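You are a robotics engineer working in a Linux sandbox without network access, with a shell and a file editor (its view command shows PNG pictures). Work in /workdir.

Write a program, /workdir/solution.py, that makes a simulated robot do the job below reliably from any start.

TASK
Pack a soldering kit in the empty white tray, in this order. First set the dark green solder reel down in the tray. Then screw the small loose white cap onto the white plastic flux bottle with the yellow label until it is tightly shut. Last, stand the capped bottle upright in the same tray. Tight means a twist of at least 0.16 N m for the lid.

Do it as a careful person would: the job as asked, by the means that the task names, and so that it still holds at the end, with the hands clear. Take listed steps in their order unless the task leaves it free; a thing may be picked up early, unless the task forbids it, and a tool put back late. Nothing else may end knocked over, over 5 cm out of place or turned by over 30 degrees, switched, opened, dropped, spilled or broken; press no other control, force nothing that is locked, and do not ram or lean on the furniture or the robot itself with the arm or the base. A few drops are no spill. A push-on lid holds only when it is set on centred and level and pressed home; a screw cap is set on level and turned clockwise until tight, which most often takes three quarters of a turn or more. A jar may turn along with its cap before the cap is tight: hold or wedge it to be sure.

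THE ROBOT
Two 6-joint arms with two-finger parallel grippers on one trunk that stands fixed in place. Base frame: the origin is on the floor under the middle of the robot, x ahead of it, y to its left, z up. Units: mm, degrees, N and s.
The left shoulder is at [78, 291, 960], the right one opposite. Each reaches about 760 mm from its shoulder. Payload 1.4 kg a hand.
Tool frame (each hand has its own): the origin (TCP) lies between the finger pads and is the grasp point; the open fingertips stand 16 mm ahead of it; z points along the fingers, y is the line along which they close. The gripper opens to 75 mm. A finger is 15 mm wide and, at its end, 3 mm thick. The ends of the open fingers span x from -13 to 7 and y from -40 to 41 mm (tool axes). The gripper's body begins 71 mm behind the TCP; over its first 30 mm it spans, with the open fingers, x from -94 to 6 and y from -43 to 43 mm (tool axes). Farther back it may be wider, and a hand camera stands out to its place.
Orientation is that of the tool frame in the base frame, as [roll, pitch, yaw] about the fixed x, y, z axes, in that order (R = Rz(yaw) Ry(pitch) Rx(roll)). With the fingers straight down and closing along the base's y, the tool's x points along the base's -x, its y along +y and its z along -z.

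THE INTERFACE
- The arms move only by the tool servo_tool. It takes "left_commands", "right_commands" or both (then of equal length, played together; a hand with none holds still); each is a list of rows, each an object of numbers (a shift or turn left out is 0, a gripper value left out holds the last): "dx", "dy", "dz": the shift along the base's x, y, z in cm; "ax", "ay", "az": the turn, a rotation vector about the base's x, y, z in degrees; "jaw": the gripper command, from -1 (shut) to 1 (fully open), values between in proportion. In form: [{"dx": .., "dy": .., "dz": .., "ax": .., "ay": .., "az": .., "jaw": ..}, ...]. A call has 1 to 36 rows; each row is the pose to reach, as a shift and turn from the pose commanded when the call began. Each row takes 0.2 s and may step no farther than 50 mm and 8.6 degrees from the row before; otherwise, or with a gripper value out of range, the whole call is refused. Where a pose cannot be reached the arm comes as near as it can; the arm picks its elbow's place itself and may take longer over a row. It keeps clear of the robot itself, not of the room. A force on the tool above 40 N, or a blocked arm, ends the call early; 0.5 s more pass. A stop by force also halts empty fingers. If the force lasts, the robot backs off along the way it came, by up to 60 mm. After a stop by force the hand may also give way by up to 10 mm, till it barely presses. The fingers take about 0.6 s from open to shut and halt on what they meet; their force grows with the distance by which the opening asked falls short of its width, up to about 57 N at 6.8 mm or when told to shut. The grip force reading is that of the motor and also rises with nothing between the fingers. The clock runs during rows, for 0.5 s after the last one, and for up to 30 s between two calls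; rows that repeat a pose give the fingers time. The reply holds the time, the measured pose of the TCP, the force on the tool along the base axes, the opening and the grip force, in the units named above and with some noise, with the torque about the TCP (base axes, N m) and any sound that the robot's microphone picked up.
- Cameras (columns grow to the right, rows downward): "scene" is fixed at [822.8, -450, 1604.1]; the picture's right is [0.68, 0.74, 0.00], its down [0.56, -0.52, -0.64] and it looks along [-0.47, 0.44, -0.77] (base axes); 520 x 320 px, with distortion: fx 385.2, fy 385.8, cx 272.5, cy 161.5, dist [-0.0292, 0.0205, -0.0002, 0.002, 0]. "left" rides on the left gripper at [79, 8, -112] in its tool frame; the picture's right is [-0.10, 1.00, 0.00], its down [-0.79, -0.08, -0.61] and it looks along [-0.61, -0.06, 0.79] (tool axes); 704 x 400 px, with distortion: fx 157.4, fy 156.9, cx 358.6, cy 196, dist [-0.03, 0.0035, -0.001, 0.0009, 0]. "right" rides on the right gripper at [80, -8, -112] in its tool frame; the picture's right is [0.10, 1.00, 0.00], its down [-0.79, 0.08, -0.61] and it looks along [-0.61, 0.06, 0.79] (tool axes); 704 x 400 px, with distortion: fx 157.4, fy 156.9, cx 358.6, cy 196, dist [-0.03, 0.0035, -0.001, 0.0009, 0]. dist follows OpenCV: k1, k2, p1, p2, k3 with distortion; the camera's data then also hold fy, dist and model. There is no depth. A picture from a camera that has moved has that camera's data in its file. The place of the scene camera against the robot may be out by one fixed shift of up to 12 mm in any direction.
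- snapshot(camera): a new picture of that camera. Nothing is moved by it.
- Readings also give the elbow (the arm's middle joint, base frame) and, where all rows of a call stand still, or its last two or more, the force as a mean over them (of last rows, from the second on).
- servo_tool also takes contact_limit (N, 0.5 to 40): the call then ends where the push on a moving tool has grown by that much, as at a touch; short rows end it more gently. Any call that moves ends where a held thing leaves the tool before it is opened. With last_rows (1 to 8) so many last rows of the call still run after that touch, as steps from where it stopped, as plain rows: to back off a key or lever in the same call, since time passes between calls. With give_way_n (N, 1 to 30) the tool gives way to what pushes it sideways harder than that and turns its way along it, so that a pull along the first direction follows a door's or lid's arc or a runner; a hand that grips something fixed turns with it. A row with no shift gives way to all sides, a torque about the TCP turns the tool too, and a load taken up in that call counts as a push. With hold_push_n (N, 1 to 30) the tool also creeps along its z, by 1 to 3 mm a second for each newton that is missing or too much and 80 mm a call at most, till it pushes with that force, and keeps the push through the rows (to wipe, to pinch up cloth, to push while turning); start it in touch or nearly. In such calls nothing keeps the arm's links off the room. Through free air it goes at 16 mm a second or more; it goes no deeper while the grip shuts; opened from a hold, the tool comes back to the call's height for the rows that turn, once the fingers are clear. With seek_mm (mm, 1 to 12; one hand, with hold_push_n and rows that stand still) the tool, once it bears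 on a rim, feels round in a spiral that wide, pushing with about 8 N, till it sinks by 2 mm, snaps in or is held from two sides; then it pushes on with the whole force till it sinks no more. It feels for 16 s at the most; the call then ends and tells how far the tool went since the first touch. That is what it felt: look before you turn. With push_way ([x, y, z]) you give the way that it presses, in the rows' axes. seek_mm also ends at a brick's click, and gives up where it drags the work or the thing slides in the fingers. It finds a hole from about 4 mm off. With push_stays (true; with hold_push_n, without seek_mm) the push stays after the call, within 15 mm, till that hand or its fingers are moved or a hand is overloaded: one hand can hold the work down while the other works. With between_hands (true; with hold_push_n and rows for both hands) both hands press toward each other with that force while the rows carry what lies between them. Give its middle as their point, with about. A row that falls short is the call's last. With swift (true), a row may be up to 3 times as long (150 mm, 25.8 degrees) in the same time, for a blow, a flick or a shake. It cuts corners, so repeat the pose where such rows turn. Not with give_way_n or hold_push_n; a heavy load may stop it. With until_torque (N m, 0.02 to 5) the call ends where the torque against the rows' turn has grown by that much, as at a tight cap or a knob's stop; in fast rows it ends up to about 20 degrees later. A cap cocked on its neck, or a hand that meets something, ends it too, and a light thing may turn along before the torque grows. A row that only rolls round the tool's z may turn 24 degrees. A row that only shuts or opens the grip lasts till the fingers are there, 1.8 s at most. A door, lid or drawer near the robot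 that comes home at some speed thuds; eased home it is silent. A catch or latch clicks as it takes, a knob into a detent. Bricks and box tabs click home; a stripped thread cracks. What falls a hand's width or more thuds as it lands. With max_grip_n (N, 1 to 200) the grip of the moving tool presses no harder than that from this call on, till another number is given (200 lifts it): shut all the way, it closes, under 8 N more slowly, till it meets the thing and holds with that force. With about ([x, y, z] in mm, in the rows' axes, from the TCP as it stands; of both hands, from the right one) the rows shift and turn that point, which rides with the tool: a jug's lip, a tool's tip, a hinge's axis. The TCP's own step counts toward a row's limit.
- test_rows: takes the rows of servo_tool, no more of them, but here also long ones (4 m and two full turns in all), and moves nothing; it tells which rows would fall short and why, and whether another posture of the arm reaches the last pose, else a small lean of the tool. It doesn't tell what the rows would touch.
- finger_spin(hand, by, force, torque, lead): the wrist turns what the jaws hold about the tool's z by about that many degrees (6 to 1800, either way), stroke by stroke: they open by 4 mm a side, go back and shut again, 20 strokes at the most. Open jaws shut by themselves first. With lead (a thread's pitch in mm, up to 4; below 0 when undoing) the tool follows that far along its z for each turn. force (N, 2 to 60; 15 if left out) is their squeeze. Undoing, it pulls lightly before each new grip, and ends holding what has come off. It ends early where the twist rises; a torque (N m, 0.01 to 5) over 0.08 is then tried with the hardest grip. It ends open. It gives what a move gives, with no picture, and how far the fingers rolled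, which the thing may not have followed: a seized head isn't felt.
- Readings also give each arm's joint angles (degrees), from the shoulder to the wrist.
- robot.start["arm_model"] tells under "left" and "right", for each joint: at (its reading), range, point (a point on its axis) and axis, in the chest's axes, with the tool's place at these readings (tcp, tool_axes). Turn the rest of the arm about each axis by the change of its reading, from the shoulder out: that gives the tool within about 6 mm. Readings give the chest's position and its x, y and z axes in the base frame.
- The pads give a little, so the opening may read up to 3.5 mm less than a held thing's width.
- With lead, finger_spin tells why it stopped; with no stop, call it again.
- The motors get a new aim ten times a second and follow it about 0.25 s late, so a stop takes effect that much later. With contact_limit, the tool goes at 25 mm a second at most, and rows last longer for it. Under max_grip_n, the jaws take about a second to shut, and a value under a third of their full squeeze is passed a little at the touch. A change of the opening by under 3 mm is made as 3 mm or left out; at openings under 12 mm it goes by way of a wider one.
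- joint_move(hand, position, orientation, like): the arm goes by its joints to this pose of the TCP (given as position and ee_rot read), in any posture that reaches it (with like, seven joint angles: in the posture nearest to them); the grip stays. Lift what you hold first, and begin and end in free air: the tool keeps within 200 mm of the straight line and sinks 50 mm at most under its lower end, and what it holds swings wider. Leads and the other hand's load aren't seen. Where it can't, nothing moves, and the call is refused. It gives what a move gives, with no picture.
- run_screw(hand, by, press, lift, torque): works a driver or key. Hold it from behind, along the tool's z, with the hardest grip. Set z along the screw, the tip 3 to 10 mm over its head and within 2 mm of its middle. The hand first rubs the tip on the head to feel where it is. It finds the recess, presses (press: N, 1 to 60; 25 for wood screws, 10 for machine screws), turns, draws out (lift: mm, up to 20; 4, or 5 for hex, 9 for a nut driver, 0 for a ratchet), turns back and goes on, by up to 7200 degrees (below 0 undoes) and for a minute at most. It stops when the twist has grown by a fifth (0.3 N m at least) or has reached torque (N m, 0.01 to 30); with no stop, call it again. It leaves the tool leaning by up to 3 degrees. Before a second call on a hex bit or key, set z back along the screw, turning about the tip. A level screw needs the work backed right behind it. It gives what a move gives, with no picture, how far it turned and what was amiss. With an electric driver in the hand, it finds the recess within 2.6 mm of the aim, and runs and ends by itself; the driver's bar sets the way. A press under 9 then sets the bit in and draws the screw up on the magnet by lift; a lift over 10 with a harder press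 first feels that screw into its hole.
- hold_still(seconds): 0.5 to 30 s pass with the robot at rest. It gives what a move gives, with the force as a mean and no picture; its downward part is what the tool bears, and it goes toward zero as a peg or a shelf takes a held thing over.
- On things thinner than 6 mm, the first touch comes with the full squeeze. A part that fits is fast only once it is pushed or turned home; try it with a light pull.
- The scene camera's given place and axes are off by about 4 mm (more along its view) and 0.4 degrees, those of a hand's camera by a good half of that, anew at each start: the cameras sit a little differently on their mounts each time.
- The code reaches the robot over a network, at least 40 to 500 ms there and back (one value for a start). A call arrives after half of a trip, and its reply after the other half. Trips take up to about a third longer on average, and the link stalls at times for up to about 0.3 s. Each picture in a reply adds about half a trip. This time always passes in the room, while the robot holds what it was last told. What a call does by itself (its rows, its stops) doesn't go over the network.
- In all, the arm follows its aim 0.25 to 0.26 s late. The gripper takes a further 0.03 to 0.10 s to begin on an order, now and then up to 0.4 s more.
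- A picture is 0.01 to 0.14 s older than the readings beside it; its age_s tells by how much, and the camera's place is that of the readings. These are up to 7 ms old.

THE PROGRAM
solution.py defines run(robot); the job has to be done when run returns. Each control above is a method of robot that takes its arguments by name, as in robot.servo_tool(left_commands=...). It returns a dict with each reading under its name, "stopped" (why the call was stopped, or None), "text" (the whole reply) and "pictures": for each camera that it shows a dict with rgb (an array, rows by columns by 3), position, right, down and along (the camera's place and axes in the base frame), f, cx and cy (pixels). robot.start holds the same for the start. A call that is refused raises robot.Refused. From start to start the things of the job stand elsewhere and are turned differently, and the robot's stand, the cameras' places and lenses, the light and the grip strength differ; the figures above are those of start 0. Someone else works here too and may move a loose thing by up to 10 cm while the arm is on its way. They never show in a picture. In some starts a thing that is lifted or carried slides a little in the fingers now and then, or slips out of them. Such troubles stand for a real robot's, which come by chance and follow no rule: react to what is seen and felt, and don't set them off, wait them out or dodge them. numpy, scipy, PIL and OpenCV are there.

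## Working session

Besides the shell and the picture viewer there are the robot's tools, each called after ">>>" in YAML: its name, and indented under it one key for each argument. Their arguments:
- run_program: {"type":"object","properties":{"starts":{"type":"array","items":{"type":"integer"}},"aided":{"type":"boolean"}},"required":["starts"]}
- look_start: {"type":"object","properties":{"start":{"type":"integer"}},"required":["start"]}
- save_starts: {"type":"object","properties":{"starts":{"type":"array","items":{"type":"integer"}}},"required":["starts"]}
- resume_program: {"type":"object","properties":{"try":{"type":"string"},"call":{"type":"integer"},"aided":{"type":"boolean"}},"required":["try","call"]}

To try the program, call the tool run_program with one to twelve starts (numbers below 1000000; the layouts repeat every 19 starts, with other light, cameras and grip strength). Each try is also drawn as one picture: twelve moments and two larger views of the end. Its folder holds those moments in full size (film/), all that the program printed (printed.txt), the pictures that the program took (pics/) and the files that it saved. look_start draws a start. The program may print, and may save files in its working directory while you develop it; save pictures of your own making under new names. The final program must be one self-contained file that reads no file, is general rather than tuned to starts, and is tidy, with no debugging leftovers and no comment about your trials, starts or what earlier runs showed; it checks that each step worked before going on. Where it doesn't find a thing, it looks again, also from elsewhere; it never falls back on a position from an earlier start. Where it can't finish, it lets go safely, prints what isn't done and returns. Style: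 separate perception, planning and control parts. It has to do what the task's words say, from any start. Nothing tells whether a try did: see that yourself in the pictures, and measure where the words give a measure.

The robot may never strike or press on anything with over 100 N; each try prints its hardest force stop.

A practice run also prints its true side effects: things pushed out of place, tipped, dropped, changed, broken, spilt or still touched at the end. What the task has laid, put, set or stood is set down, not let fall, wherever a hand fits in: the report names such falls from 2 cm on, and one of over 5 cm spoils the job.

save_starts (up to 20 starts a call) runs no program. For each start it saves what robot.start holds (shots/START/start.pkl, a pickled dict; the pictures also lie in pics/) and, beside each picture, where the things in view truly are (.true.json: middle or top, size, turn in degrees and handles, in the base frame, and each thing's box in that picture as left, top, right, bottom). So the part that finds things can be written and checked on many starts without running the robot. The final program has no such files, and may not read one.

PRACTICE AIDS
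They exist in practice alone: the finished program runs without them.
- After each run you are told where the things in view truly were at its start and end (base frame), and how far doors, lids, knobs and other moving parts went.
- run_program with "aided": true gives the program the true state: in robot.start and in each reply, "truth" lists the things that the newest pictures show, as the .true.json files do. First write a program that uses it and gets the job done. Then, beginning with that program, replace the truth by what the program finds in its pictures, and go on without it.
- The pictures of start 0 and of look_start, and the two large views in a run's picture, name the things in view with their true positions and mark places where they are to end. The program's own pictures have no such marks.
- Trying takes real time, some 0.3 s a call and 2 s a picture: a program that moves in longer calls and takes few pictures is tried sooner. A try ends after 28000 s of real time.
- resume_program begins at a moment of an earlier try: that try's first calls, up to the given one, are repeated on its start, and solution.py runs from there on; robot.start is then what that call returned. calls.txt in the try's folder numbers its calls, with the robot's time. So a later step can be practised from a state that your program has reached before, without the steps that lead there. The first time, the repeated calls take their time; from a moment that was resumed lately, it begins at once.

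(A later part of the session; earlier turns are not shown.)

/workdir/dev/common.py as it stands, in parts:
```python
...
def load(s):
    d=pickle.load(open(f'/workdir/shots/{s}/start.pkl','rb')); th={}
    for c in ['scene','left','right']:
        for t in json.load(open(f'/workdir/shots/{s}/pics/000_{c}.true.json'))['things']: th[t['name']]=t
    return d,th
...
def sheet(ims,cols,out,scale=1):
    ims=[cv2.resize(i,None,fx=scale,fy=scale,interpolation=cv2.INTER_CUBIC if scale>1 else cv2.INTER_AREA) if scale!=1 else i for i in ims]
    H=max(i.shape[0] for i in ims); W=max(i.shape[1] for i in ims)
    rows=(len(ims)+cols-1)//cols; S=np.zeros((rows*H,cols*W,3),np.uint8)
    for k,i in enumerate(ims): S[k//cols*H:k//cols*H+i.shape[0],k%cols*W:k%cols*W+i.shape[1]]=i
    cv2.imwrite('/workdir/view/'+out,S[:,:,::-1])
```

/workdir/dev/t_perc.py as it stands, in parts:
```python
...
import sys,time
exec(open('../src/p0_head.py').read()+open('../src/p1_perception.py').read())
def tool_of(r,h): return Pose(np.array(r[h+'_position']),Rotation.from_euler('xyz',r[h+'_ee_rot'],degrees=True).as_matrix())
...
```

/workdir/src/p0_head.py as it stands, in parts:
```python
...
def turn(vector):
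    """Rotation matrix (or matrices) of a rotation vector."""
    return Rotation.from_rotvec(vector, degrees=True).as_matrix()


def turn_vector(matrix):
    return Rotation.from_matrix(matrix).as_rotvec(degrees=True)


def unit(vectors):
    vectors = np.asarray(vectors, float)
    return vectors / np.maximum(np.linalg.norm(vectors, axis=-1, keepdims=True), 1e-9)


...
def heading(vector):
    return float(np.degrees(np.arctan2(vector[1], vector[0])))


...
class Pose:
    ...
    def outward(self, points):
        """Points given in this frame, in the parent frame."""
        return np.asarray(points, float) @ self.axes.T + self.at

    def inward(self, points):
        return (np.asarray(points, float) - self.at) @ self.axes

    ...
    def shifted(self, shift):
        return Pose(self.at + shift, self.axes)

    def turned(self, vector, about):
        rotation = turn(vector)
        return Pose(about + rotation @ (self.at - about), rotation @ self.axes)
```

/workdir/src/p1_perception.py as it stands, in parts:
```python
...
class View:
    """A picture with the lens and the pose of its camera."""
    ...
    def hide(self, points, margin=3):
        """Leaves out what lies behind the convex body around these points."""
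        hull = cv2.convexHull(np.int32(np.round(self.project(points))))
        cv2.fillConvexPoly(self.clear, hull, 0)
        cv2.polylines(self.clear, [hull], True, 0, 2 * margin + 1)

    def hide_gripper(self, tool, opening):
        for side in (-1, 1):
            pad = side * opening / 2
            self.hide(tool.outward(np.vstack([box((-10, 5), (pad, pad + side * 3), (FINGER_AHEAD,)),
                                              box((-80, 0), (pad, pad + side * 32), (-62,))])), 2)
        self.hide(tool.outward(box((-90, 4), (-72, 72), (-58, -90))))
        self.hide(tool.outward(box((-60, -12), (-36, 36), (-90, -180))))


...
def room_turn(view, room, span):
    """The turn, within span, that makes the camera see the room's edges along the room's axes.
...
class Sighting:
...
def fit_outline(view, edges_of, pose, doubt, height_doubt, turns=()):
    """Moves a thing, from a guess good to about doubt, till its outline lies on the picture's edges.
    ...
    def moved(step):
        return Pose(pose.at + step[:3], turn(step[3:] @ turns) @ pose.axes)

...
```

View /workdir/view/a.png

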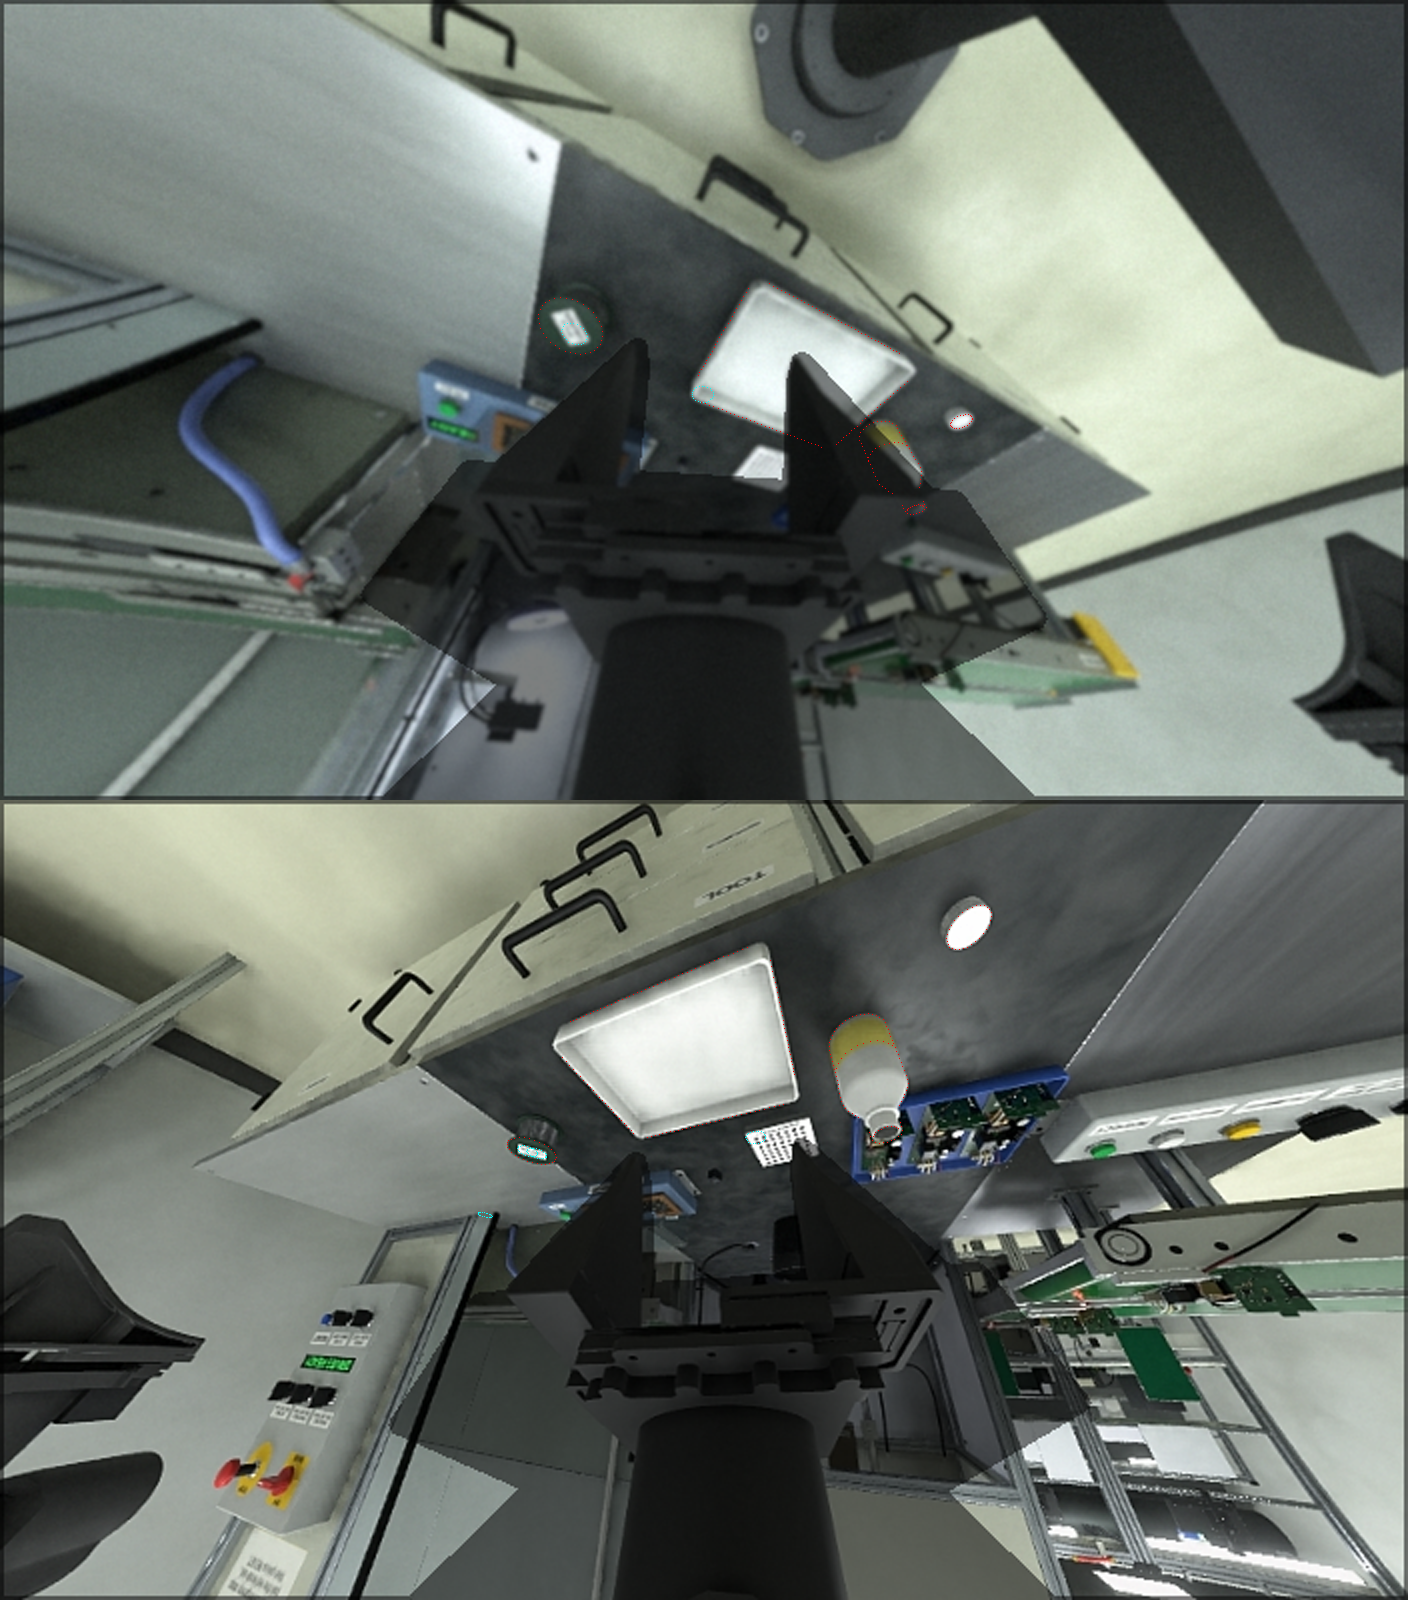

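```bash
cd /workdir/src; python3 - <<'E'
s=open('p1_perception.py').read()
s=s.replace('''        self.hide(tool.outward(box((-90, 4), (-72, 72), (-58, -90))))
        self.hide(tool.outward(box((-60, -12), (-36, 36), (-90, -180))))
''','''        self.hide(tool.outward(box((-80, 0), (-55, 55), (-60, -85))))
        self.hide(tool.outward(box((-44, -12), (-30, 30), (-85, -180))))
''')
open('p1_perception.py','w').write(s)
E
cat > p2_model.py <<'E'
# ======================================================================================
# The arms' geometry, and its calibration from the hand cameras
# ======================================================================================

JOINTS = [0, 1, 3, 4, 5, 6]  # the readings list a seventh joint that doesn't move


def read_pose(reply, side):
    axes = Rotation.from_euler("xyz", reply[f"{side}_ee_rot"], degrees=True).as_matrix()
    return Pose(np.array(reply[f"{side}_position"], float), axes)


class Kinematics:
    def __init__(self, start, side):
        model = start["arm_model"][side]
        chest = Pose(np.array(start["chest position"], float), Rotation.from_matrix(np.transpose(start["chest axes"])).as_matrix())
        self.home = np.array(model["at"], float)[JOINTS]
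        self.limits = np.array(model["range"], float)[JOINTS].T
        self.points = chest.outward(np.array(model["point"])[JOINTS])
        self.axes = unit(np.array(model["axis"])[JOINTS]) @ chest.axes.T
        self.tool = chest * Pose(np.array(model["tcp"], float), Rotation.from_matrix(np.transpose(model["tool_axes"])).as_matrix())
        self.base = self.points[0]

    def chain(self, joints):
        """The tool's pose, and the Jacobian of its place and orientation."""
        link, axes, points = Pose(np.zeros(3)), [], []
        for rotation, point, axis in zip(turn(self.axes * (joints - self.home)[:, None]), self.points, self.axes):
            axes.append(link.axes @ axis)
            points.append(link.outward(point))
            link = link * Pose(point - rotation @ point, rotation)
        tool = link * self.tool
        return tool, np.hstack([np.radians(np.cross(axes, tool.at - np.array(points))), axes]).T

    def forward(self, joints):
        return self.chain(joints)[0]

    def inverse(self, pose, seed):
        """The joint angles for a pose, ignoring their limits; None if it is out of reach."""
        joints = np.array(seed, float)
        for _ in range(30):
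            tool, jacobian = self.chain(joints)
            error = np.r_[pose.at - tool.at, turn_vector(pose.axes @ tool.axes.T)]
            if np.abs(error).max() < 0.01:
                return joints
            step = np.linalg.solve(jacobian.T @ jacobian + 1e-3 * np.eye(6), jacobian.T @ error)
            joints += step * min(1.0, 25.0 / np.abs(step).max())
            joints[2] = max(joints[2], 18.0)  # keeps the elbow up
        return None


class Calibration:
    """A Kalman filter for the offsets of an arm's joint readings and of its camera's mount.

    The room's edges give the camera's orientation; things that stand on the bench give its place.
    """

    def __init__(self, kinematics, mount):
        self.kinematics, self.mount = kinematics, mount
        self.state = np.zeros(9)
        self.spread = np.diag([2.0] * 6 + [1.5] * 3) ** 2
        self.landmarks = {}

    @property
    def offsets(self):
        return self.state[:6]

    def camera(self, joints):
        """The camera's pose at these readings, and its Jacobian by the state."""
        tool, jacobian = self.kinematics.chain(joints + self.offsets)
        camera = tool * self.mount.shifted(self.state[6:9])
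        slopes = np.zeros((6, len(self.state)))
        slopes[:, :6] = jacobian
        slopes[:3, :6] += np.radians(np.cross(jacobian[3:].T, camera.at - tool.at)).T
        slopes[:3, 6:9] = tool.axes
        return camera, slopes

    def doubt(self, joints):
        """Standard errors of the camera's place and orientation."""
        slopes = self.camera(joints)[1]
        return np.sqrt(np.diag(slopes @ self.spread @ slopes.T))

    def _update(self, error, slopes, noise):
        total = np.linalg.inv(slopes @ self.spread @ slopes.T + noise)
        if error @ total @ error > 25:
            return False
        gain = self.spread @ slopes.T @ total
        self.state = self.state + gain @ error
        self.spread = self.spread - gain @ slopes @ self.spread
        return True

    def add_orientation(self, joints, axes, spread):
        camera, slopes = self.camera(joints)
        return self._update(turn_vector(axes @ camera.axes.T), slopes[3:], 4 * spread + 0.25 ** 2 * np.eye(3))

    def add_landmark(self, joints, name, from_camera, spread, height):
        """Takes in where a thing whose foot is at a known height was seen, relative to the camera."""
        if name not in self.landmarks:
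            self.landmarks[name] = len(self.state)
            self.state = np.append(self.state, [0.0, 0.0])
            self.spread = np.pad(self.spread, (0, 2))
            self.forget(name)
        k = self.landmarks[name]
        noise = 2 * spread + np.eye(3) * (1.0 + (0.004 * np.linalg.norm(from_camera)) ** 2)
        for _ in range(2):
            camera, slopes = self.camera(joints)
            slopes[:2, k:k + 2] = -np.eye(2)
            if self._update(np.append(self.state[k:k + 2], height) - camera.at - from_camera, slopes[:3], noise):
                return
            self.forget(name)

    def forget(self, name):
        """For a thing that has been moved."""
        if name in self.landmarks:
            k = self.landmarks[name]
            self.spread[k:k + 2, :] = self.spread[:, k:k + 2] = 0.0
            self.spread[k:k + 2, k:k + 2] = 1000.0 ** 2 * np.eye(2)


E
cat > p4_control.py <<'E'
# ======================================================================================
# Control
# ======================================================================================

STICTION = np.array([0.15, 0.75, 0.45, 0.25, 0.25, 0.25])  # by how much each joint trails its command


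def between(start, goal, step, turn_step=7.0):
    """Poses along the straight way from start to goal, without start."""
    shift, vector = goal.at - start.at, turn_vector(goal.axes @ start.axes.T)
    count = int(max(1, np.ceil(np.linalg.norm(shift) / step), np.ceil(np.linalg.norm(vector) / turn_step)))
    return [Pose(start.at + share * shift, turn(share * vector) @ start.axes) for share in np.arange(1, count + 1) / count]


class Arm:
    """Moves one hand by true poses: makes up for the joints' offsets, sag and stiction."""

    def __init__(self, robot, side):
        self.robot, self.side = robot, side
        self.kinematics = Kinematics(robot.start, side)
        mount = read_pose(robot.start, side).inverse() * View(robot.start["pictures"][side]).pose
        self.calibration = Calibration(self.kinematics, mount)
        self.sag = np.zeros(6)
        self.read(robot.start)
        self.aim = self.joints.copy()

    def read(self, reply):
        coarse = np.array(reply[f"{self.side}_joint angles"], float)[JOINTS]
        fine = self.kinematics.inverse(read_pose(reply, self.side), coarse)
        self.joints = fine if fine is not None and np.abs(fine - coarse).max() < 1.0 else coarse
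        self.opening = reply[f"{self.side}_grip_width"]
        self.force = np.array(reply[f"{self.side}_contact_force"], float)
        self.moment = np.array(reply[f"{self.side}_moment"], float)
        self.reply = reply

    @property
    def pose(self):
        return self.kinematics.forward(self.joints + self.calibration.offsets)

    def _send(self, aims, opening=None, **options):
        origin, rows = self.kinematics.forward(self.aim), []
        for aim in aims:
            pose = self.kinematics.forward(aim)
            values = np.r_[(pose.at - origin.at) / 10, turn_vector(pose.axes @ origin.axes.T)]
            rows.append(dict(zip(("dx", "dy", "dz", "ax", "ay", "az"), np.round(values, 4).tolist())))
            if opening is not None:
                rows[-1]["jaw"] = 2 * opening / JAW_OPEN - 1
        self.read(self.robot.servo_tool(**{f"{self.side}_commands": rows}, **options))
        self.aim = self.joints + self.sag if self.reply["stopped"] else aims[-1]
        return self.reply["stopped"]

    def follow(self, poses, opening=None, **options):
        """Runs through poses, one to a row; returns why it was stopped, if it was."""
        joints, lead, aims = self.joints, np.clip(self.aim - self.sag - self.joints, -STICTION, STICTION), []
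        for pose in poses:
            following = self.kinematics.inverse(pose, joints + self.calibration.offsets)
            if following is None:
                raise Unreachable
            following = following - self.calibration.offsets
            lead = np.clip(lead + 12 * STICTION * (following - joints), -STICTION, STICTION)
            joints = following
            aims.append(joints + self.sag + lead)
        for first in range(0, len(aims), 36):
            if self._send(aims[first:first + 36], opening, **options):
                break
        return self.reply["stopped"]

    def move(self, goal, step=30.0, **options):
        return self.follow(between(self.pose, goal, step, 6.0), **options)

    def settle(self, goal, tolerance=1.0, step=30.0, tries=4):
        """Moves to a pose in free air and corrects till it is within tolerance; returns what is left."""
        for _ in range(tries):
            self.move(goal, step)
            trail = self.aim - self.joints - self.sag
            self.sag += 0.7 * (trail - np.clip(trail, -STICTION, STICTION))
            miss = max(np.linalg.norm(goal.at - self.pose.at), 2 * np.linalg.norm(turn_vector(goal.axes @ self.pose.axes.T)))
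            if miss < tolerance:
                break
        return miss

    def grip(self, opening, force=200):
        self._send([self.aim] * 3, opening, max_grip_n=force)
        return self.opening

    def look(self, room):
        """A picture from the hand's camera, with the camera's true pose."""
        view = View(self.robot.snapshot(camera=self.side)["pictures"][self.side])
        view.pose = self.calibration.camera(self.joints)[0]
        view.hide_gripper(self.pose, self.opening)
        found = room_turn(view, room, min(9.0, 1.0 + 3 * self.calibration.doubt(self.joints)[3:].max()))
        if found:
            axes = turn(found[0]) @ view.pose.axes
            if self.calibration.add_orientation(self.joints, axes, found[1]):
                view.pose = Pose(self.calibration.camera(self.joints)[0].at, axes)
        return view


class Unreachable(Exception):
    pass


E
cd ../dev; cat > exp2.py <<'E'
import pickle
np.set_printoptions(suppress=True, precision=1, linewidth=160)
DOWN=np.diag([-1.,1,-1])
def hand(at,az,tilt=0): return Pose(np.array(at,float),turn(az*UP)@turn([0,-tilt,0])@DOWN)
def truth(r,names=('lid','flux bottle')):
    return ' '.join(f"{t['name'][:4]} {t['centre']} y{t['yaw']} t{t['tilt']} "+str({k:v for k,v in t.items() if k not in('name','centre','size','yaw','tilt','foot_top_z')} or '') for t in r['truth'] if t['name'] in names)
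def st(A,tag):
    r=A.reply; txt=[l for l in r['text'].split('\n') if not l.startswith(('left_','right_','chest','clock','left joints','right joints'))]
    print(tag,f"t{r['clock']}",A.pose.at,turn_vector(A.pose.axes@DOWN.T),'F',A.force,'M',A.moment.tolist(),'w',A.opening,'|',truth(r),'|',txt or '')
def prep(robot):
    L=Arm(robot,'left'); R=Arm(robot,'right'); room=np.eye(3)
    T={t['name']:t for t in robot.start['truth']}
    P={n:Pose(np.array([*t['centre'][:2],750.]),turn(t['yaw']*UP)) for n,t in T.items()}
    ED={'parts tray':(tray_edges,[UP]),'lid':(cap_edges,()),'flux bottle':(bottle_edges,())}
    def see(A,names):
        v=A.look(room); out={}
        for n in names:
            d=A.calibration.doubt(A.joints); s=fit_outline(v,ED[n][0],P[n],4+2*d[:2].max(),2+d[2],ED[n][1])
            if s and s.support>0.65 and s.visible>0.6:
                rel=s.pose.at-v.pose.at
                if n!='parts tray': A.calibration.add_landmark(A.joints,n,rel,s.spread,750.)
                at=A.calibration.camera(A.joints)[0].at+rel
                at=at+s.spread[:,2]/(s.spread[2,2]+2)*(750-at[2]); out[n]=at
                print('   see',n,at-P[n].at,round(s.support,2),np.sqrt(np.diag(s.spread)))
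        print('   cal',A.calibration.state[:9],np.sqrt(np.diag(A.calibration.spread))[:9])
        return out,v
    cap=P['lid'].at; bot=P['flux bottle'].at
    see(L,['lid','flux bottle'])
    L.move(hand([400,220,960],-20,35)); see(L,['lid','flux bottle'])
    L.move(hand([cap[0],cap[1],930],40)); see(L,['lid','flux bottle'])
    L.move(hand([cap[0],cap[1],930],0)); 
    print(L.settle(hand([cap[0],cap[1],810],0))); o,v=see(L,['lid','flux bottle']); c=o['lid']
    print(L.settle(hand([c[0],c[1],790],0))); o,v=see(L,['lid']); c=o['lid']
    L.grip(45); st(L,'open')
    print(L.settle(hand([c[0],c[1],775],0))); 
    L.move(hand([c[0],c[1],755],0),step=2,contact_limit=6); st(L,'touch')
    z=L.pose.at[2]; L._send([L.aim]*2); st(L,'still'); print(L.aim-L.joints)
    print(L.settle(hand([c[0],c[1],z+3],0))); st(L,'up'); print(L.aim-L.joints,L.sag)
    see(L,['lid'])
    L.grip(0,30); st(L,'grip'); inhand=L.pose.inverse()*Pose(np.array([c[0],c[1],750.]))
    L.calibration.forget('lid')
    L.move(L.pose.shifted([0,0,30])); st(L,'lift')
    v=L.look(room); g=L.pose*inhand; s=fit_outline(v,cap_edges,g,4,2); print('cap in hand',inhand.at,L.pose.inward(s.pose.at),s.support,s.visible)
    inhand=L.pose.inverse()*s.pose
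    L.move(hand([c[0],c[1],930],0)); az=heading(bot-L.kinematics.base)+45
    def over(b,z): 
        h=hand([0,0,0],az); return h.shifted(np.array([b[0],b[1],z])-(h*inhand).at)
    print(L.settle(over(bot,915))); o,v=see(L,['flux bottle']); b=o['flux bottle']
    R.move(hand([300,-200,1000],20,20)); R.move(hand([bot[0]-10,bot[1]-170,900],50,45)); see(R,['flux bottle'])
    print(L.settle(over(b,886),0.7)); st(L,'above'); robot.snapshot(camera='left'); robot.snapshot(camera='right')
    print('cap believed',(L.pose*inhand).at,'bottle',b)
    for A in (L,R): A.robot=None
    pickle.dump((L,R,inhand,b,az),open('state.pkl','wb')) if 0 else pickle.dump(dict(L=(L.calibration.state,L.calibration.spread,L.calibration.landmarks,L.sag,L.aim),R=(R.calibration.state,R.calibration.spread,R.calibration.landmarks,R.sag,R.aim),inhand=(inhand.at,inhand.axes),b=b,az=az,start={k:v for k,v in robot.start.items()}),open('state.pkl','wb'))
    for A in (L,R): A.robot=robot
    return L,R,inhand,b,az
def run(robot):
    L,R,inhand,b,az=prep(robot)
    L.move(L.pose.shifted([0,0,-22]),step=1.5,contact_limit=6); st(L,'down'); robot.snapshot(camera='right')
    L._send([L.aim]*10,hold_push_n=10); st(L,'push'); robot.snapshot(camera='right'); robot.snapshot(camera='left')
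E
cat ../src/p[0-4]*.py exp2.py > ../solution.py
```

```text
(no output)
```

>>> run_program:
  starts: [0]
  aided: true

```text
start 0: the program ran to its end; ended at 41 s after 43 calls; force stops 0; side effects: flux bottle/cap is still touched; picture: runs/004_start0/film.png
truly, at the start (base frame, mm): solder reel middle [483.0, -223.0, 772.0], turned 173.0 degrees; parts tray middle [512.0, -75.0, 765.0], turned 81.0 degrees; flux bottle middle [423.0, 121.0, 814.0], turned -31.0 degrees; lid middle [432.0, 270.0, 758.0], turned -90.0 degrees; calibration plate middle [657.0, 95.0, 757.0], turned -86.0 degrees
truly, at the end (base frame, mm): solder reel middle [483.0, -223.0, 772.0], turned 173.0 degrees; parts tray middle [512.0, -75.0, 765.0], turned 81.0 degrees; flux bottle middle [424.0, 120.0, 814.0], turned -31.0 degrees; lid middle [424.0, 120.0, 876.0], turned -71.0 degrees; calibration plate middle [657.0, 95.0, 757.0], turned -86.0 degrees; power board middle [707.0, 232.0, 781.0], turned -90.0 degrees; plug-in relay middle [705.0, -35.0, 759.0], turned -70.0 degrees; power board middle [707.0, 305.0, 781.0], turned -92.0 degrees; tool drawer middle [542.0, -103.0, 578.0], slid to 0.0 (shut 0.0, open 380.0); tester hood middle [723.0, -215.0, 837.0], turned to -0.0 degrees (shut 0.0, open 92.0); board tray middle [707.0, 305.0, 761.0], turned -90.0 degrees; plug-in relay middle [725.0, 294.0, 771.0], turned -92.0 degrees; power board middle [707.0, 378.0, 781.0], turned -89.0 degrees; plug-in relay middle [725.0, 368.0, 771.0], turned -89.0 degrees; test button middle [705.0, -360.0, 794.0], slid to -0.0 (shut 0.0, open 3.0)
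truly, parts that move: inspect button slides from 0 (shut) to 3 (open) mm: -0 at the start, -0 to -0 on the way, -0 at the end; read code button slides from 0 (shut) to 3 (open) mm: -0 at the start, -0 to -0 on the way, -0 at the end; tool drawer slides from 0 (shut) to 380 (open) mm: 0 at the start, 0 to 0 on the way, 0 at the end; stock cupboard door turns from 0 (shut) to 110 (open) degrees: 0 at the start, 0 to 0 on the way, 0 at the end; tester hood turns from 0 (shut) to 92 (open) degrees: -0 at the start, -0 to -0 on the way, -0 at the end; test button slides from 0 (shut) to 3 (open) mm: -0 at the start, -0 to -0 on the way, -0 at the end
lid [432.0, 270.0, 758.0] y-90.0 t0  | 
0.9127603745962424
touch t17.7 [428.7 270.2 769.8] [0.  0.6 0.1] F [ 0.6 -0.1  0.5] M [-0.01, 0.06, -0.01] w 44.8 | flux [423.0, 121.0, 814.0] y-31.0 t0  lid [432.0, 270.0, 758.0] y-90.0 t0  | ["stopped in row 7 (left hand): the force on the tool changed by as much as was asked; the commanded pose now lies on the row's line, as far along as the tool got"]
still t18.7 [428.7 270.2 769.8] [0.  0.6 0.1] F [0.2 0.  0.3] M [-0.01, 0.04, 0.02] w 44.8 | flux [423.0, 121.0, 814.0] y-31.0 t0  lid [432.0, 270.0, 758.0] y-90.0 t0  | 
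[-0.1  0.2 -0.3 -0.   0.1 -0.2]
0.8732130426510613
up t21.0 [432.1 269.3 772.7] [ 0.  -0.2 -0. ] F [-6.3  1.5  0.9] M [-0.02, 0.0, -0.07] w 44.8 | flux [423.0, 121.0, 814.0] y-31.0 t0  lid [432.0, 270.0, 758.0] y-90.0 t0  | 
[-0.   0.7 -0.8  0.6  0.1 -0.1] [-0.1  0.  -0.4  0.3  0.1 -0.2]
   see lid [-0.6 -0.2 -0.4] 0.98 [0.9 0.2 1.3]
   cal [-0.2 -0.4 -0.2  0.5  0.5  0.3 -0.4 -0.1  0. ] [0.4 0.5 0.8 0.4 0.1 0.4 1.2 1.2 1.3]
grip t23.1 [432.7 269.5 773.3] [-0.1 -0.4 -0. ] F [-0.8  0.7  2.1] M [0.01, 0.0, -0.01] w 26.6 | flux [423.0, 121.0, 814.0] y-31.0 t0  lid [432.0, 268.0, 758.0] y-90.0 t0  | 
lift t23.9 [432.  268.4 801.8] [ 0.  -0.3 -0. ] F [ 3.6  0.6 -2.1] M [-0.05, -0.05, -0.07] w 26.6 | flux [423.0, 121.0, 814.0] y-31.0 t0  lid [431.0, 267.0, 786.0] y-90.0 t0  | 
cap in hand [ 1.7  0.  23.3] [ 1.3 -1.6 23.9] 0.8888888888888888 0.5
0.5987376437260676
   see flux bottle [-0.  -0.2  0.9] 0.86 [0.6 0.3 1.8]
   cal [-0.2 -0.3 -0.3  0.4  0.5  0.3 -0.5 -0.1  0.1] [0.3 0.5 0.7 0.4 0.1 0.3 1.2 1.2 1.3]
   see flux bottle [9.6 0.1 0.2] 0.74 [0.7 1.9 1.2]
   cal [-0.4 -0.1 -0.3 -1.1  0.2  0.2  0.1  0.   0.1] [1.4 1.3 1.6 0.7 1.  1.1 1.5 1.5 1.5]
0.6600726839059045
above t36.5 [423.8 122.9 909.2] [ 0.1 -0.1 18.9] F [ 5.9 -1.9  0.2] M [0.04, 0.01, 0.04] w 26.6 | flux [423.0, 121.0, 814.0] y-31.0 t0  lid [423.0, 121.0, 894.0] y-71.0 t0  | 
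cap believed [423.  121.  885.4] bottle [423.  120.8 750.9]
down t38.0 [423.8 123.1 904.5] [ 0.1 -0.1 18.9] F [ 0.  -0.5 -0.4] M [-0.01, -0.03, 0.02] w 26.6 | flux [423.0, 121.0, 814.0] y-31.0 t0  lid [423.0, 121.0, 889.0] y-71.0 t0  | ["stopped in row 4 (left hand): the force on the tool changed by as much as was asked; the commanded pose now lies on the row's line, as far along as the tool got"]
push t40.6 [425.3 122.5 890.9] [-0.5 -0.9 18.7] F [ 4.9 -0.3  8.7] M [0.19, 0.03, 0.02] w 26.6 | flux [424.0, 120.0, 814.0] y-31.0 t0  lid [424.0, 120.0, 876.0] y-71.0 t1  |
```

```bash
cd /workdir/dev; ls ../runs/004_start0/pics | grep png | tr '\n' ' '; tail -8 ../runs/004_start0/calls.txt; cat > crop.py <<'E'
from common import *
import sys,glob,os
# usage: crop.py run cols scale name[:x,y,w,h] ...
run=sys.argv[1]; ims=[]
for a in sys.argv[4:]:
    n,_,b=a.partition(':'); r=run
    if '/' in n: r,n=n.split('/')
    f=sorted(glob.glob(f'/workdir/runs/{r}/pics/{int(n):03d}_*.png') if n.isdigit() else glob.glob(f'/workdir/runs/{r}/pics/{n}.png'))[0]
    im=cv2.imread(f)[:,:,::-1]
    if b: x,y,w,h=map(int,b.split(',')); im=im[y:y+h,x:x+w]
    im=cv2.resize(im,None,fx=float(sys.argv[3]),fy=float(sys.argv[3]),interpolation=cv2.INTER_CUBIC); cv2.putText(im,n,(3,14),0,0.5,(255,0,0),1); ims.append(im)
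sheet(ims,int(sys.argv[2]),'a.png')
E
python3 - <<'E'
import glob,os,subprocess
f=[os.path.basename(x)[:-4] for x in sorted(glob.glob('/workdir/runs/004_start0/pics/*.png'))][-9:]
subprocess.run(['python3','crop.py','004_start0','4','2']+[n+':260,90,200,170' for n in f[:2]+f[3:]])
E
```

```text
000_left.png 000_right.png 000_scene.png 001_left.png 003_left.png 006_left.png 013_left.png 016_left.png 025_left.png 029_left.png 033_left.png 037_right.png 043_left.png 044_right.png 046_right.png 048_right.png 049_left.png 36 36.5 s servo_tool
37 36.6 s snapshot
38 36.7 s snapshot
39 38.0 s servo_tool
40 38.0 s snapshot
41 40.6 s servo_tool
42 40.7 s snapshot
43 40.8 s snapshot
```

View /workdir/view/a.png

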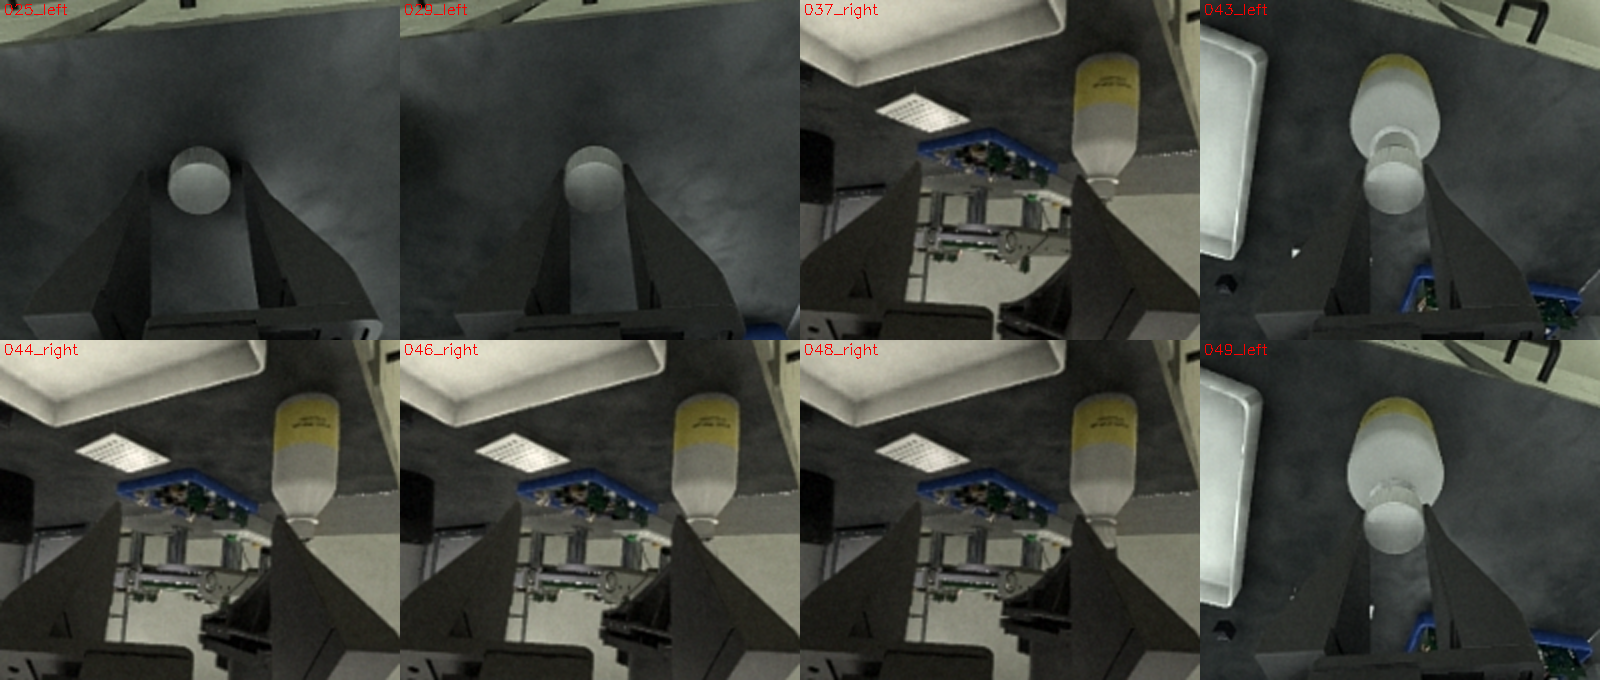

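```bash
cd /workdir/dev; python3 - <<'E'
s=open('../src/p4_control.py').read()
s=s.replace('''self.aim = self.joints + self.sag if self.reply["stopped"] else aims[-1]''','''self.aim = self.joints + self.sag if self.reply["stopped"] or "hold_push_n" in options else aims[-1]''')
open('../src/p4_control.py','w').write(s)
s=open('exp2.py').read()
open('exp_base.py','w').write(s[:s.index('def run(')]+'''
def restore(robot,run):
    S=pickle.load(open(f'/workdir/runs/{run}/state.pkl','rb'))
    class Fake: start=S['start']
    arms=[]
    for k,side in (('L','left'),('R','right')):
        A=Arm(Fake,side); A.robot=robot; A.calibration.state,A.calibration.spread,A.calibration.landmarks,A.sag,A.aim=S[k]; A.read(robot.start); A.aim=A.joints+A.sag; arms.append(A)
    return *arms,Pose(*S['inhand']),S['b'],S['az']
''')
E
cat > exp3.py <<'E'
def run(robot):
    L,R,inhand,b,az=restore(robot,'004_start0')
    L._send([L.aim]*3); st(L,'idle')
    def spin(deg,n,**kw):
        p=L.pose; c=(p*inhand).at
        return L.follow([p.turned(UP*deg*i/n,c) for i in range(1,n+1)],**kw)
    for stroke in range(3):
        for i in range(7):
            s=spin(-20,4,hold_push_n=15); st(L,f'turn{stroke}.{i}')
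        L.grip(42); st(L,'open'); spin(140,24); st(L,'back'); L.grip(0); st(L,'grip')
    robot.snapshot(camera='left')
E
cat ../src/p[0-4]*.py exp_base.py exp3.py > ../solution.py
```

```text
(no output)
```

>>> resume_program:
  try: "004_start0"
  call: 41
  aided: true

```text
start 0: the program ran to its end; ended at 95 s after 32 calls; force stops 0; side effects: flux bottle tipped; picture: runs/005_start0/film.png
truly, at the start (base frame, mm): solder reel middle [483.0, -223.0, 772.0], turned 173.0 degrees; parts tray middle [512.0, -75.0, 765.0], turned 81.0 degrees; flux bottle middle [423.0, 121.0, 814.0], turned -31.0 degrees; lid middle [432.0, 270.0, 758.0], turned -90.0 degrees; calibration plate middle [657.0, 95.0, 757.0], turned -86.0 degrees
truly, at the end (base frame, mm): solder reel middle [483.0, -223.0, 772.0], turned 173.0 degrees; parts tray middle [512.0, -75.0, 765.0], turned 81.0 degrees; flux bottle middle [279.0, 164.0, 28.0], turned -119.0 degrees; calibration plate middle [657.0, 95.0, 757.0], turned -86.0 degrees; power board middle [707.0, 232.0, 781.0], turned -90.0 degrees; tool drawer middle [542.0, -103.0, 578.0], slid to 0.0 (shut 0.0, open 380.0); plug-in relay middle [705.0, -35.0, 759.0], turned -70.0 degrees; power board middle [707.0, 305.0, 781.0], turned -92.0 degrees; board tray middle [707.0, 305.0, 761.0], turned -90.0 degrees; plug-in relay middle [725.0, 294.0, 771.0], turned -92.0 degrees; tester hood middle [723.0, -215.0, 837.0], turned to -0.0 degrees (shut 0.0, open 92.0); power board middle [707.0, 378.0, 781.0], turned -89.0 degrees; plug-in relay middle [725.0, 368.0, 771.0], turned -89.0 degrees; spares drawer middle [540.0, -103.0, 398.0], slid to 0.0 (shut 0.0, open 380.0); test button middle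 [705.0, -360.0, 794.0], slid to -0.0 (shut 0.0, open 3.0)
truly, parts that move: inspect button slides from 0 (shut) to 3 (open) mm: -0 at the start, -0 to -0 on the way, -0 at the end; read code button slides from 0 (shut) to 3 (open) mm: -0 at the start, -0 to -0 on the way, -0 at the end; tool drawer slides from 0 (shut) to 380 (open) mm: 0 at the start, 0 to 0 on the way, 0 at the end; stock cupboard door turns from 0 (shut) to 110 (open) degrees: 0 at the start, 0 to 0 on the way, 0 at the end; tester hood turns from 0 (shut) to 92 (open) degrees: -0 at the start, -0 to -0 on the way, -0 at the end; spares drawer slides from 0 (shut) to 380 (open) mm: 0 at the start, 0 to 0 on the way, 0 at the end; test button slides from 0 (shut) to 3 (open) mm: -0 at the start, -0 to -0 on the way, -0 at the end
, 79.0, 110.0] y126.0 t145  | ['heard: thud']
turn1.3 t64.5 [417.7 105.7 768.8] [ -2.5  -0.  -64.3] F [ 0.8 -0.6 10.7] M [0.11, 0.07, 0.1] w 0.0 | flux [271.0, 151.0, 28.0] y61.0 t90  | 
turn1.4 t65.9 [415.9 105.  768.3] [ -1.9   1.1 -84.6] F [ 0.  -0.7 15.5] M [0.06, 0.01, 0.09] w 0.0 | flux [279.0, 164.0, 28.0] y-119.0 t90  | 
turn1.5 t67.3 [416.6 104.5 768.1] [  -1.1    1.4 -104.7] F [-0.7  0.2 16.2] M [-0.08, 0.03, 0.07] w 0.0 | flux [279.0, 164.0, 28.0] y-119.0 t90  | 
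turn1.6 t68.6 [419.3 103.6 768. ] [  -0.4    1.5 -125.3] F [-1.  -0.2 16.4] M [-0.15, 0.07, 0.08] w 0.0 | flux [279.0, 164.0, 28.0] y-119.0 t90  | 
open t70.0 [404.1 115.3 769.8] [  -2.6    6.2 -125. ] F [-7.3  4.3 18.8] M [-0.32, -0.16, -0.05] w 41.4 | flux [279.0, 164.0, 28.0] y-119.0 t90  | 
back t75.4 [433.1  95.8 772.9] [-10.   -8.8  13.3] F [ 3.1 -1.4 12.5] M [0.16, 0.14, -0.06] w 41.8 | flux [279.0, 164.0, 28.0] y-119.0 t90  | 
grip t76.9 [427.4 112.6 768.7] [-7.1 -7.6 14.4] F [ 1.8  2.5 12.1] M [0.0, 0.07, -0.01] w 0.0 | flux [279.0, 164.0, 28.0] y-119.0 t90  | 
turn2.0 t78.4 [428.6 109.9 768.5] [-7.6 -8.  -6.4] F [-7.3  5.  17.1] M [0.08, 0.05, 0.08] w 0.0 | flux [279.0, 164.0, 28.0] y-119.0 t90  | 
turn2.1 t79.8 [428.7 108.4 768.7] [ -9.1  -6.1 -26.3] F [-4.7  4.6 16.3] M [0.02, 0.04, 0.06] w 0.0 | flux [279.0, 164.0, 28.0] y-119.0 t90  | 
turn2.2 t81.1 [428.3 106.8 768.6] [-10.4  -3.9 -46.3] F [-4.5  3.9 15.7] M [0.09, 0.07, 0.08] w 0.0 | flux [279.0, 164.0, 28.0] y-119.0 t90  | 
turn2.3 t82.5 [427.6 105.6 768.5] [-11.1  -0.9 -66.2] F [-4.3  3.8 15.7] M [0.15, -0.04, 0.03] w 0.0 | flux [279.0, 164.0, 28.0] y-119.0 t90  | 
turn2.4 t83.8 [426.1 104.5 768.7] [-11.4   2.1 -86.3] F [-3.7  2.1 16.9] M [0.11, 0.04, 0.06] w 0.0 | flux [279.0, 164.0, 28.0] y-119.0 t90  | 
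turn2.5 t85.2 [425.  104.2 768.6] [ -10.9    5.4 -106.8] F [ 0.1  0.6 15.8] M [0.16, 0.03, 0.09] w 0.0 | flux [279.0, 164.0, 28.0] y-119.0 t90  | 
turn2.6 t86.6 [423.4 104.1 768.3] [ -10.3    9.1 -127.3] F [-1.8  1.3 16.4] M [0.03, -0.08, 0.08] w 0.0 | flux [279.0, 164.0, 28.0] y-119.0 t90  | 
open t88.2 [408.2 115.7 773.7] [ -12.3   13.9 -126.3] F [-0.5  1.1 18.3] M [-0.06, -0.2, 0.03] w 41.0 | flux [279.0, 164.0, 28.0] y-119.0 t90  | 
back t93.5 [435.1  97.8 775. ] [-18.1 -13.9  10.3] F [ 3.1 -1.8 13.2] M [0.23, 0.14, -0.11] w 41.4 | flux [279.0, 164.0, 28.0] y-119.0 t90  | 
grip t95.1 [431.  113.9 768.5] [-15.1 -13.5  11.9] F [-0.5  3.5 13.9] M [0.01, 0.06, -0.02] w 0.0 | flux [279.0, 164.0, 28.0] y-119.0 t90  |
```

```bash
cd /workdir; cat $(ls -d runs/* | tail -1)/printed.txt | sed 's/  */ /g; s/\.0,/,/g; s/\.0\]/]/g' | cut -c1-230
```

```text
idle t41.8 [425.1 122.6 890.9] [-0.5 -0.9 18.7] F [ 4.8 -2.7 8.3] M [0.19, 0.07, 0.02] w 26.6 | flux [424, 120, 814] y-31.0 t0 lid [424, 120, 876] y-71.0 t1 | 
turn0.0 t43.1 [424.3 122.4 889.9] [-0.9 -0.9 -0.9] F [-3.3 2.3 11.5] M [0.19, 0.02, 0.07] w 26.6 | flux [424, 120, 814] y-32.0 t1 lid [423, 121, 876] y-91.0 t1 | 
turn0.1 t44.5 [424.5 121.3 889.1] [ -0.7 -1. -21.5] F [-2. 2.9 14.8] M [0.11, 0.05, 0.03] w 26.6 | flux [424, 120, 814] y-33.0 t0 lid [424, 120, 876] y-111.0 t0 | 
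turn0.2 t45.9 [423.9 120. 889.1] [ 0.1 -1.1 -41.8] F [ 1.4 -0.2 16.8] M [-0.09, 0.06, 0.07] w 26.6 | flux [424, 119, 814] y-33.0 t1 lid [423, 119, 876] y-132.0 t1 | 
turn0.3 t47.2 [422.8 118.2 889. ] [ 0.9 -1.1 -62.1] F [ 1.9 -1. 16.5] M [-0.12, 0.18, 0] w 26.6 | flux [423, 118, 814] y-34.0 t1 lid [422, 118, 876] y-152.0 t2 | 
turn0.4 t48.6 [422.1 117.5 888.8] [ 1.9 -1.6 -82.5] F [ 2.7 -2. 16.8] M [-0.04, 0.32, 0.07] w 26.6 | flux [423, 118, 814] y-34.0 t2 lid [422, 117, 876] y-172.0 t2 | 
turn0.5 t50.0 [422.2 117.2 888.3] [ 2.9 -1.3 -103. ] F [ 0.4 -2.1 15.5] M [-0.1, 0.37, 0.03] w 27.0 | flux [423, 118, 814] y-36.0 t2 lid [422, 117, 875] y167.0 t2 | 
turn0.6 t51.5 [423.6 118.5 887.5] [ 4.6 -1.3 -123.1] F [-3.1 2.5 14.3] M [0.04, 0.32, 0.07] w 27.0 | flux [424, 118, 814] y-37.0 t1 lid [424, 118, 875] y146.0 t1 | 
open t52.8 [420. 113.6 861.7] [ 1.5 -0.9 -123.5] F [0.6 0.9 2. ] M [0.11, 0.02, 0.03] w 41.8 | flux [423, 119, 814] y-37.0 t0 lid [424, 119, 875] y146.0 t0 | 
back t58.2 [431. 106.2 856.6] [-2.6 -7.4 15.1] F [ 2.5 0.7 10.3] M [0.22, -0.04, -0.17] w 43.7 | flux [421, 101, 814] y97.0 t0 lid [421, 101, 875] y-80.0 t0 | 
grip t59.0 [417.7 112.1 833.6] [-0.9 -3.8 16.1] F [-1.3 1.9 0.8] M [0.04, -0.01, -0.06] w 0.0 | flux [386, 90, 814] y51.0 t0 lid [386, 90, 875] y-126.0 t0 | ['stopped in row 1 (left hand): the held thing left the tool; the command
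turn1.0 t60.4 [419.2 112.3 809.8] [-1.4 -3.3 -3.9] F [-7.1 3.5 0.9] M [0, 0.01, 0.04] w 0.0 | flux [385, 89, 814] y51.0 t0 lid [385, 89, 875] y-126.0 t0 | 
turn1.1 t61.8 [420.1 110.5 782.5] [ -1.8 -2.3 -24.1] F [-4. 3.2 0.8] M [0.06, -0.02, 0.06] w 0.0 | flux [376, 86, 814] y50.0 t1 lid [375, 86, 875] y-127.0 t1 | 
turn1.2 t63.2 [418.9 106.7 769.4] [ -2.3 -0.9 -44.4] F [-6.7 4.2 7.4] M [0.09, -0.05, 0.09] w 0.0 | flux [197, 79, 110] y126.0 t145 | ['heard: thud']
turn1.3 t64.5 [417.7 105.7 768.8] [ -2.5 -0. -64.3] F [ 0.8 -0.6 10.7] M [0.11, 0.07, 0.1] w 0.0 | flux [271, 151, 28] y61.0 t90 | 
turn1.4 t65.9 [415.9 105. 768.3] [ -1.9 1.1 -84.6] F [ 0. -0.7 15.5] M [0.06, 0.01, 0.09] w 0.0 | flux [279, 164, 28] y-119.0 t90 | 
turn1.5 t67.3 [416.6 104.5 768.1] [ -1.1 1.4 -104.7] F [-0.7 0.2 16.2] M [-0.08, 0.03, 0.07] w 0.0 | flux [279, 164, 28] y-119.0 t90 | 
turn1.6 t68.6 [419.3 103.6 768. ] [ -0.4 1.5 -125.3] F [-1. -0.2 16.4] M [-0.15, 0.07, 0.08] w 0.0 | flux [279, 164, 28] y-119.0 t90 | 
open t70.0 [404.1 115.3 769.8] [ -2.6 6.2 -125. ] F [-7.3 4.3 18.8] M [-0.32, -0.16, -0.05] w 41.4 | flux [279, 164, 28] y-119.0 t90 | 
back t75.4 [433.1 95.8 772.9] [-10. -8.8 13.3] F [ 3.1 -1.4 12.5] M [0.16, 0.14, -0.06] w 41.8 | flux [279, 164, 28] y-119.0 t90 | 
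grip t76.9 [427.4 112.6 768.7] [-7.1 -7.6 14.4] F [ 1.8 2.5 12.1] M [0, 0.07, -0.01] w 0.0 | flux [279, 164, 28] y-119.0 t90 | 
turn2.0 t78.4 [428.6 109.9 768.5] [-7.6 -8. -6.4] F [-7.3 5. 17.1] M [0.08, 0.05, 0.08] w 0.0 | flux [279, 164, 28] y-119.0 t90 | 
turn2.1 t79.8 [428.7 108.4 768.7] [ -9.1 -6.1 -26.3] F [-4.7 4.6 16.3] M [0.02, 0.04, 0.06] w 0.0 | flux [279, 164, 28] y-119.0 t90 | 
turn2.2 t81.1 [428.3 106.8 768.6] [-10.4 -3.9 -46.3] F [-4.5 3.9 15.7] M [0.09, 0.07, 0.08] w 0.0 | flux [279, 164, 28] y-119.0 t90 | 
turn2.3 t82.5 [427.6 105.6 768.5] [-11.1 -0.9 -66.2] F [-4.3 3.8 15.7] M [0.15, -0.04, 0.03] w 0.0 | flux [279, 164, 28] y-119.0 t90 | 
turn2.4 t83.8 [426.1 104.5 768.7] [-11.4 2.1 -86.3] F [-3.7 2.1 16.9] M [0.11, 0.04, 0.06] w 0.0 | flux [279, 164, 28] y-119.0 t90 | 
turn2.5 t85.2 [425. 104.2 768.6] [ -10.9 5.4 -106.8] F [ 0.1 0.6 15.8] M [0.16, 0.03, 0.09] w 0.0 | flux [279, 164, 28] y-119.0 t90 | 
turn2.6 t86.6 [423.4 104.1 768.3] [ -10.3 9.1 -127.3] F [-1.8 1.3 16.4] M [0.03, -0.08, 0.08] w 0.0 | flux [279, 164, 28] y-119.0 t90 | 
open t88.2 [408.2 115.7 773.7] [ -12.3 13.9 -126.3] F [-0.5 1.1 18.3] M [-0.06, -0.2, 0.03] w 41.0 | flux [279, 164, 28] y-119.0 t90 | 
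back t93.5 [435.1 97.8 775. ] [-18.1 -13.9 10.3] F [ 3.1 -1.8 13.2] M [0.23, 0.14, -0.11] w 41.4 | flux [279, 164, 28] y-119.0 t90 | 
grip t95.1 [431. 113.9 768.5] [-15.1 -13.5 11.9] F [-0.5 3.5 13.9] M [0.01, 0.06, -0.02] w 0.0 | flux [279, 164, 28] y-119.0 t90 | 
```

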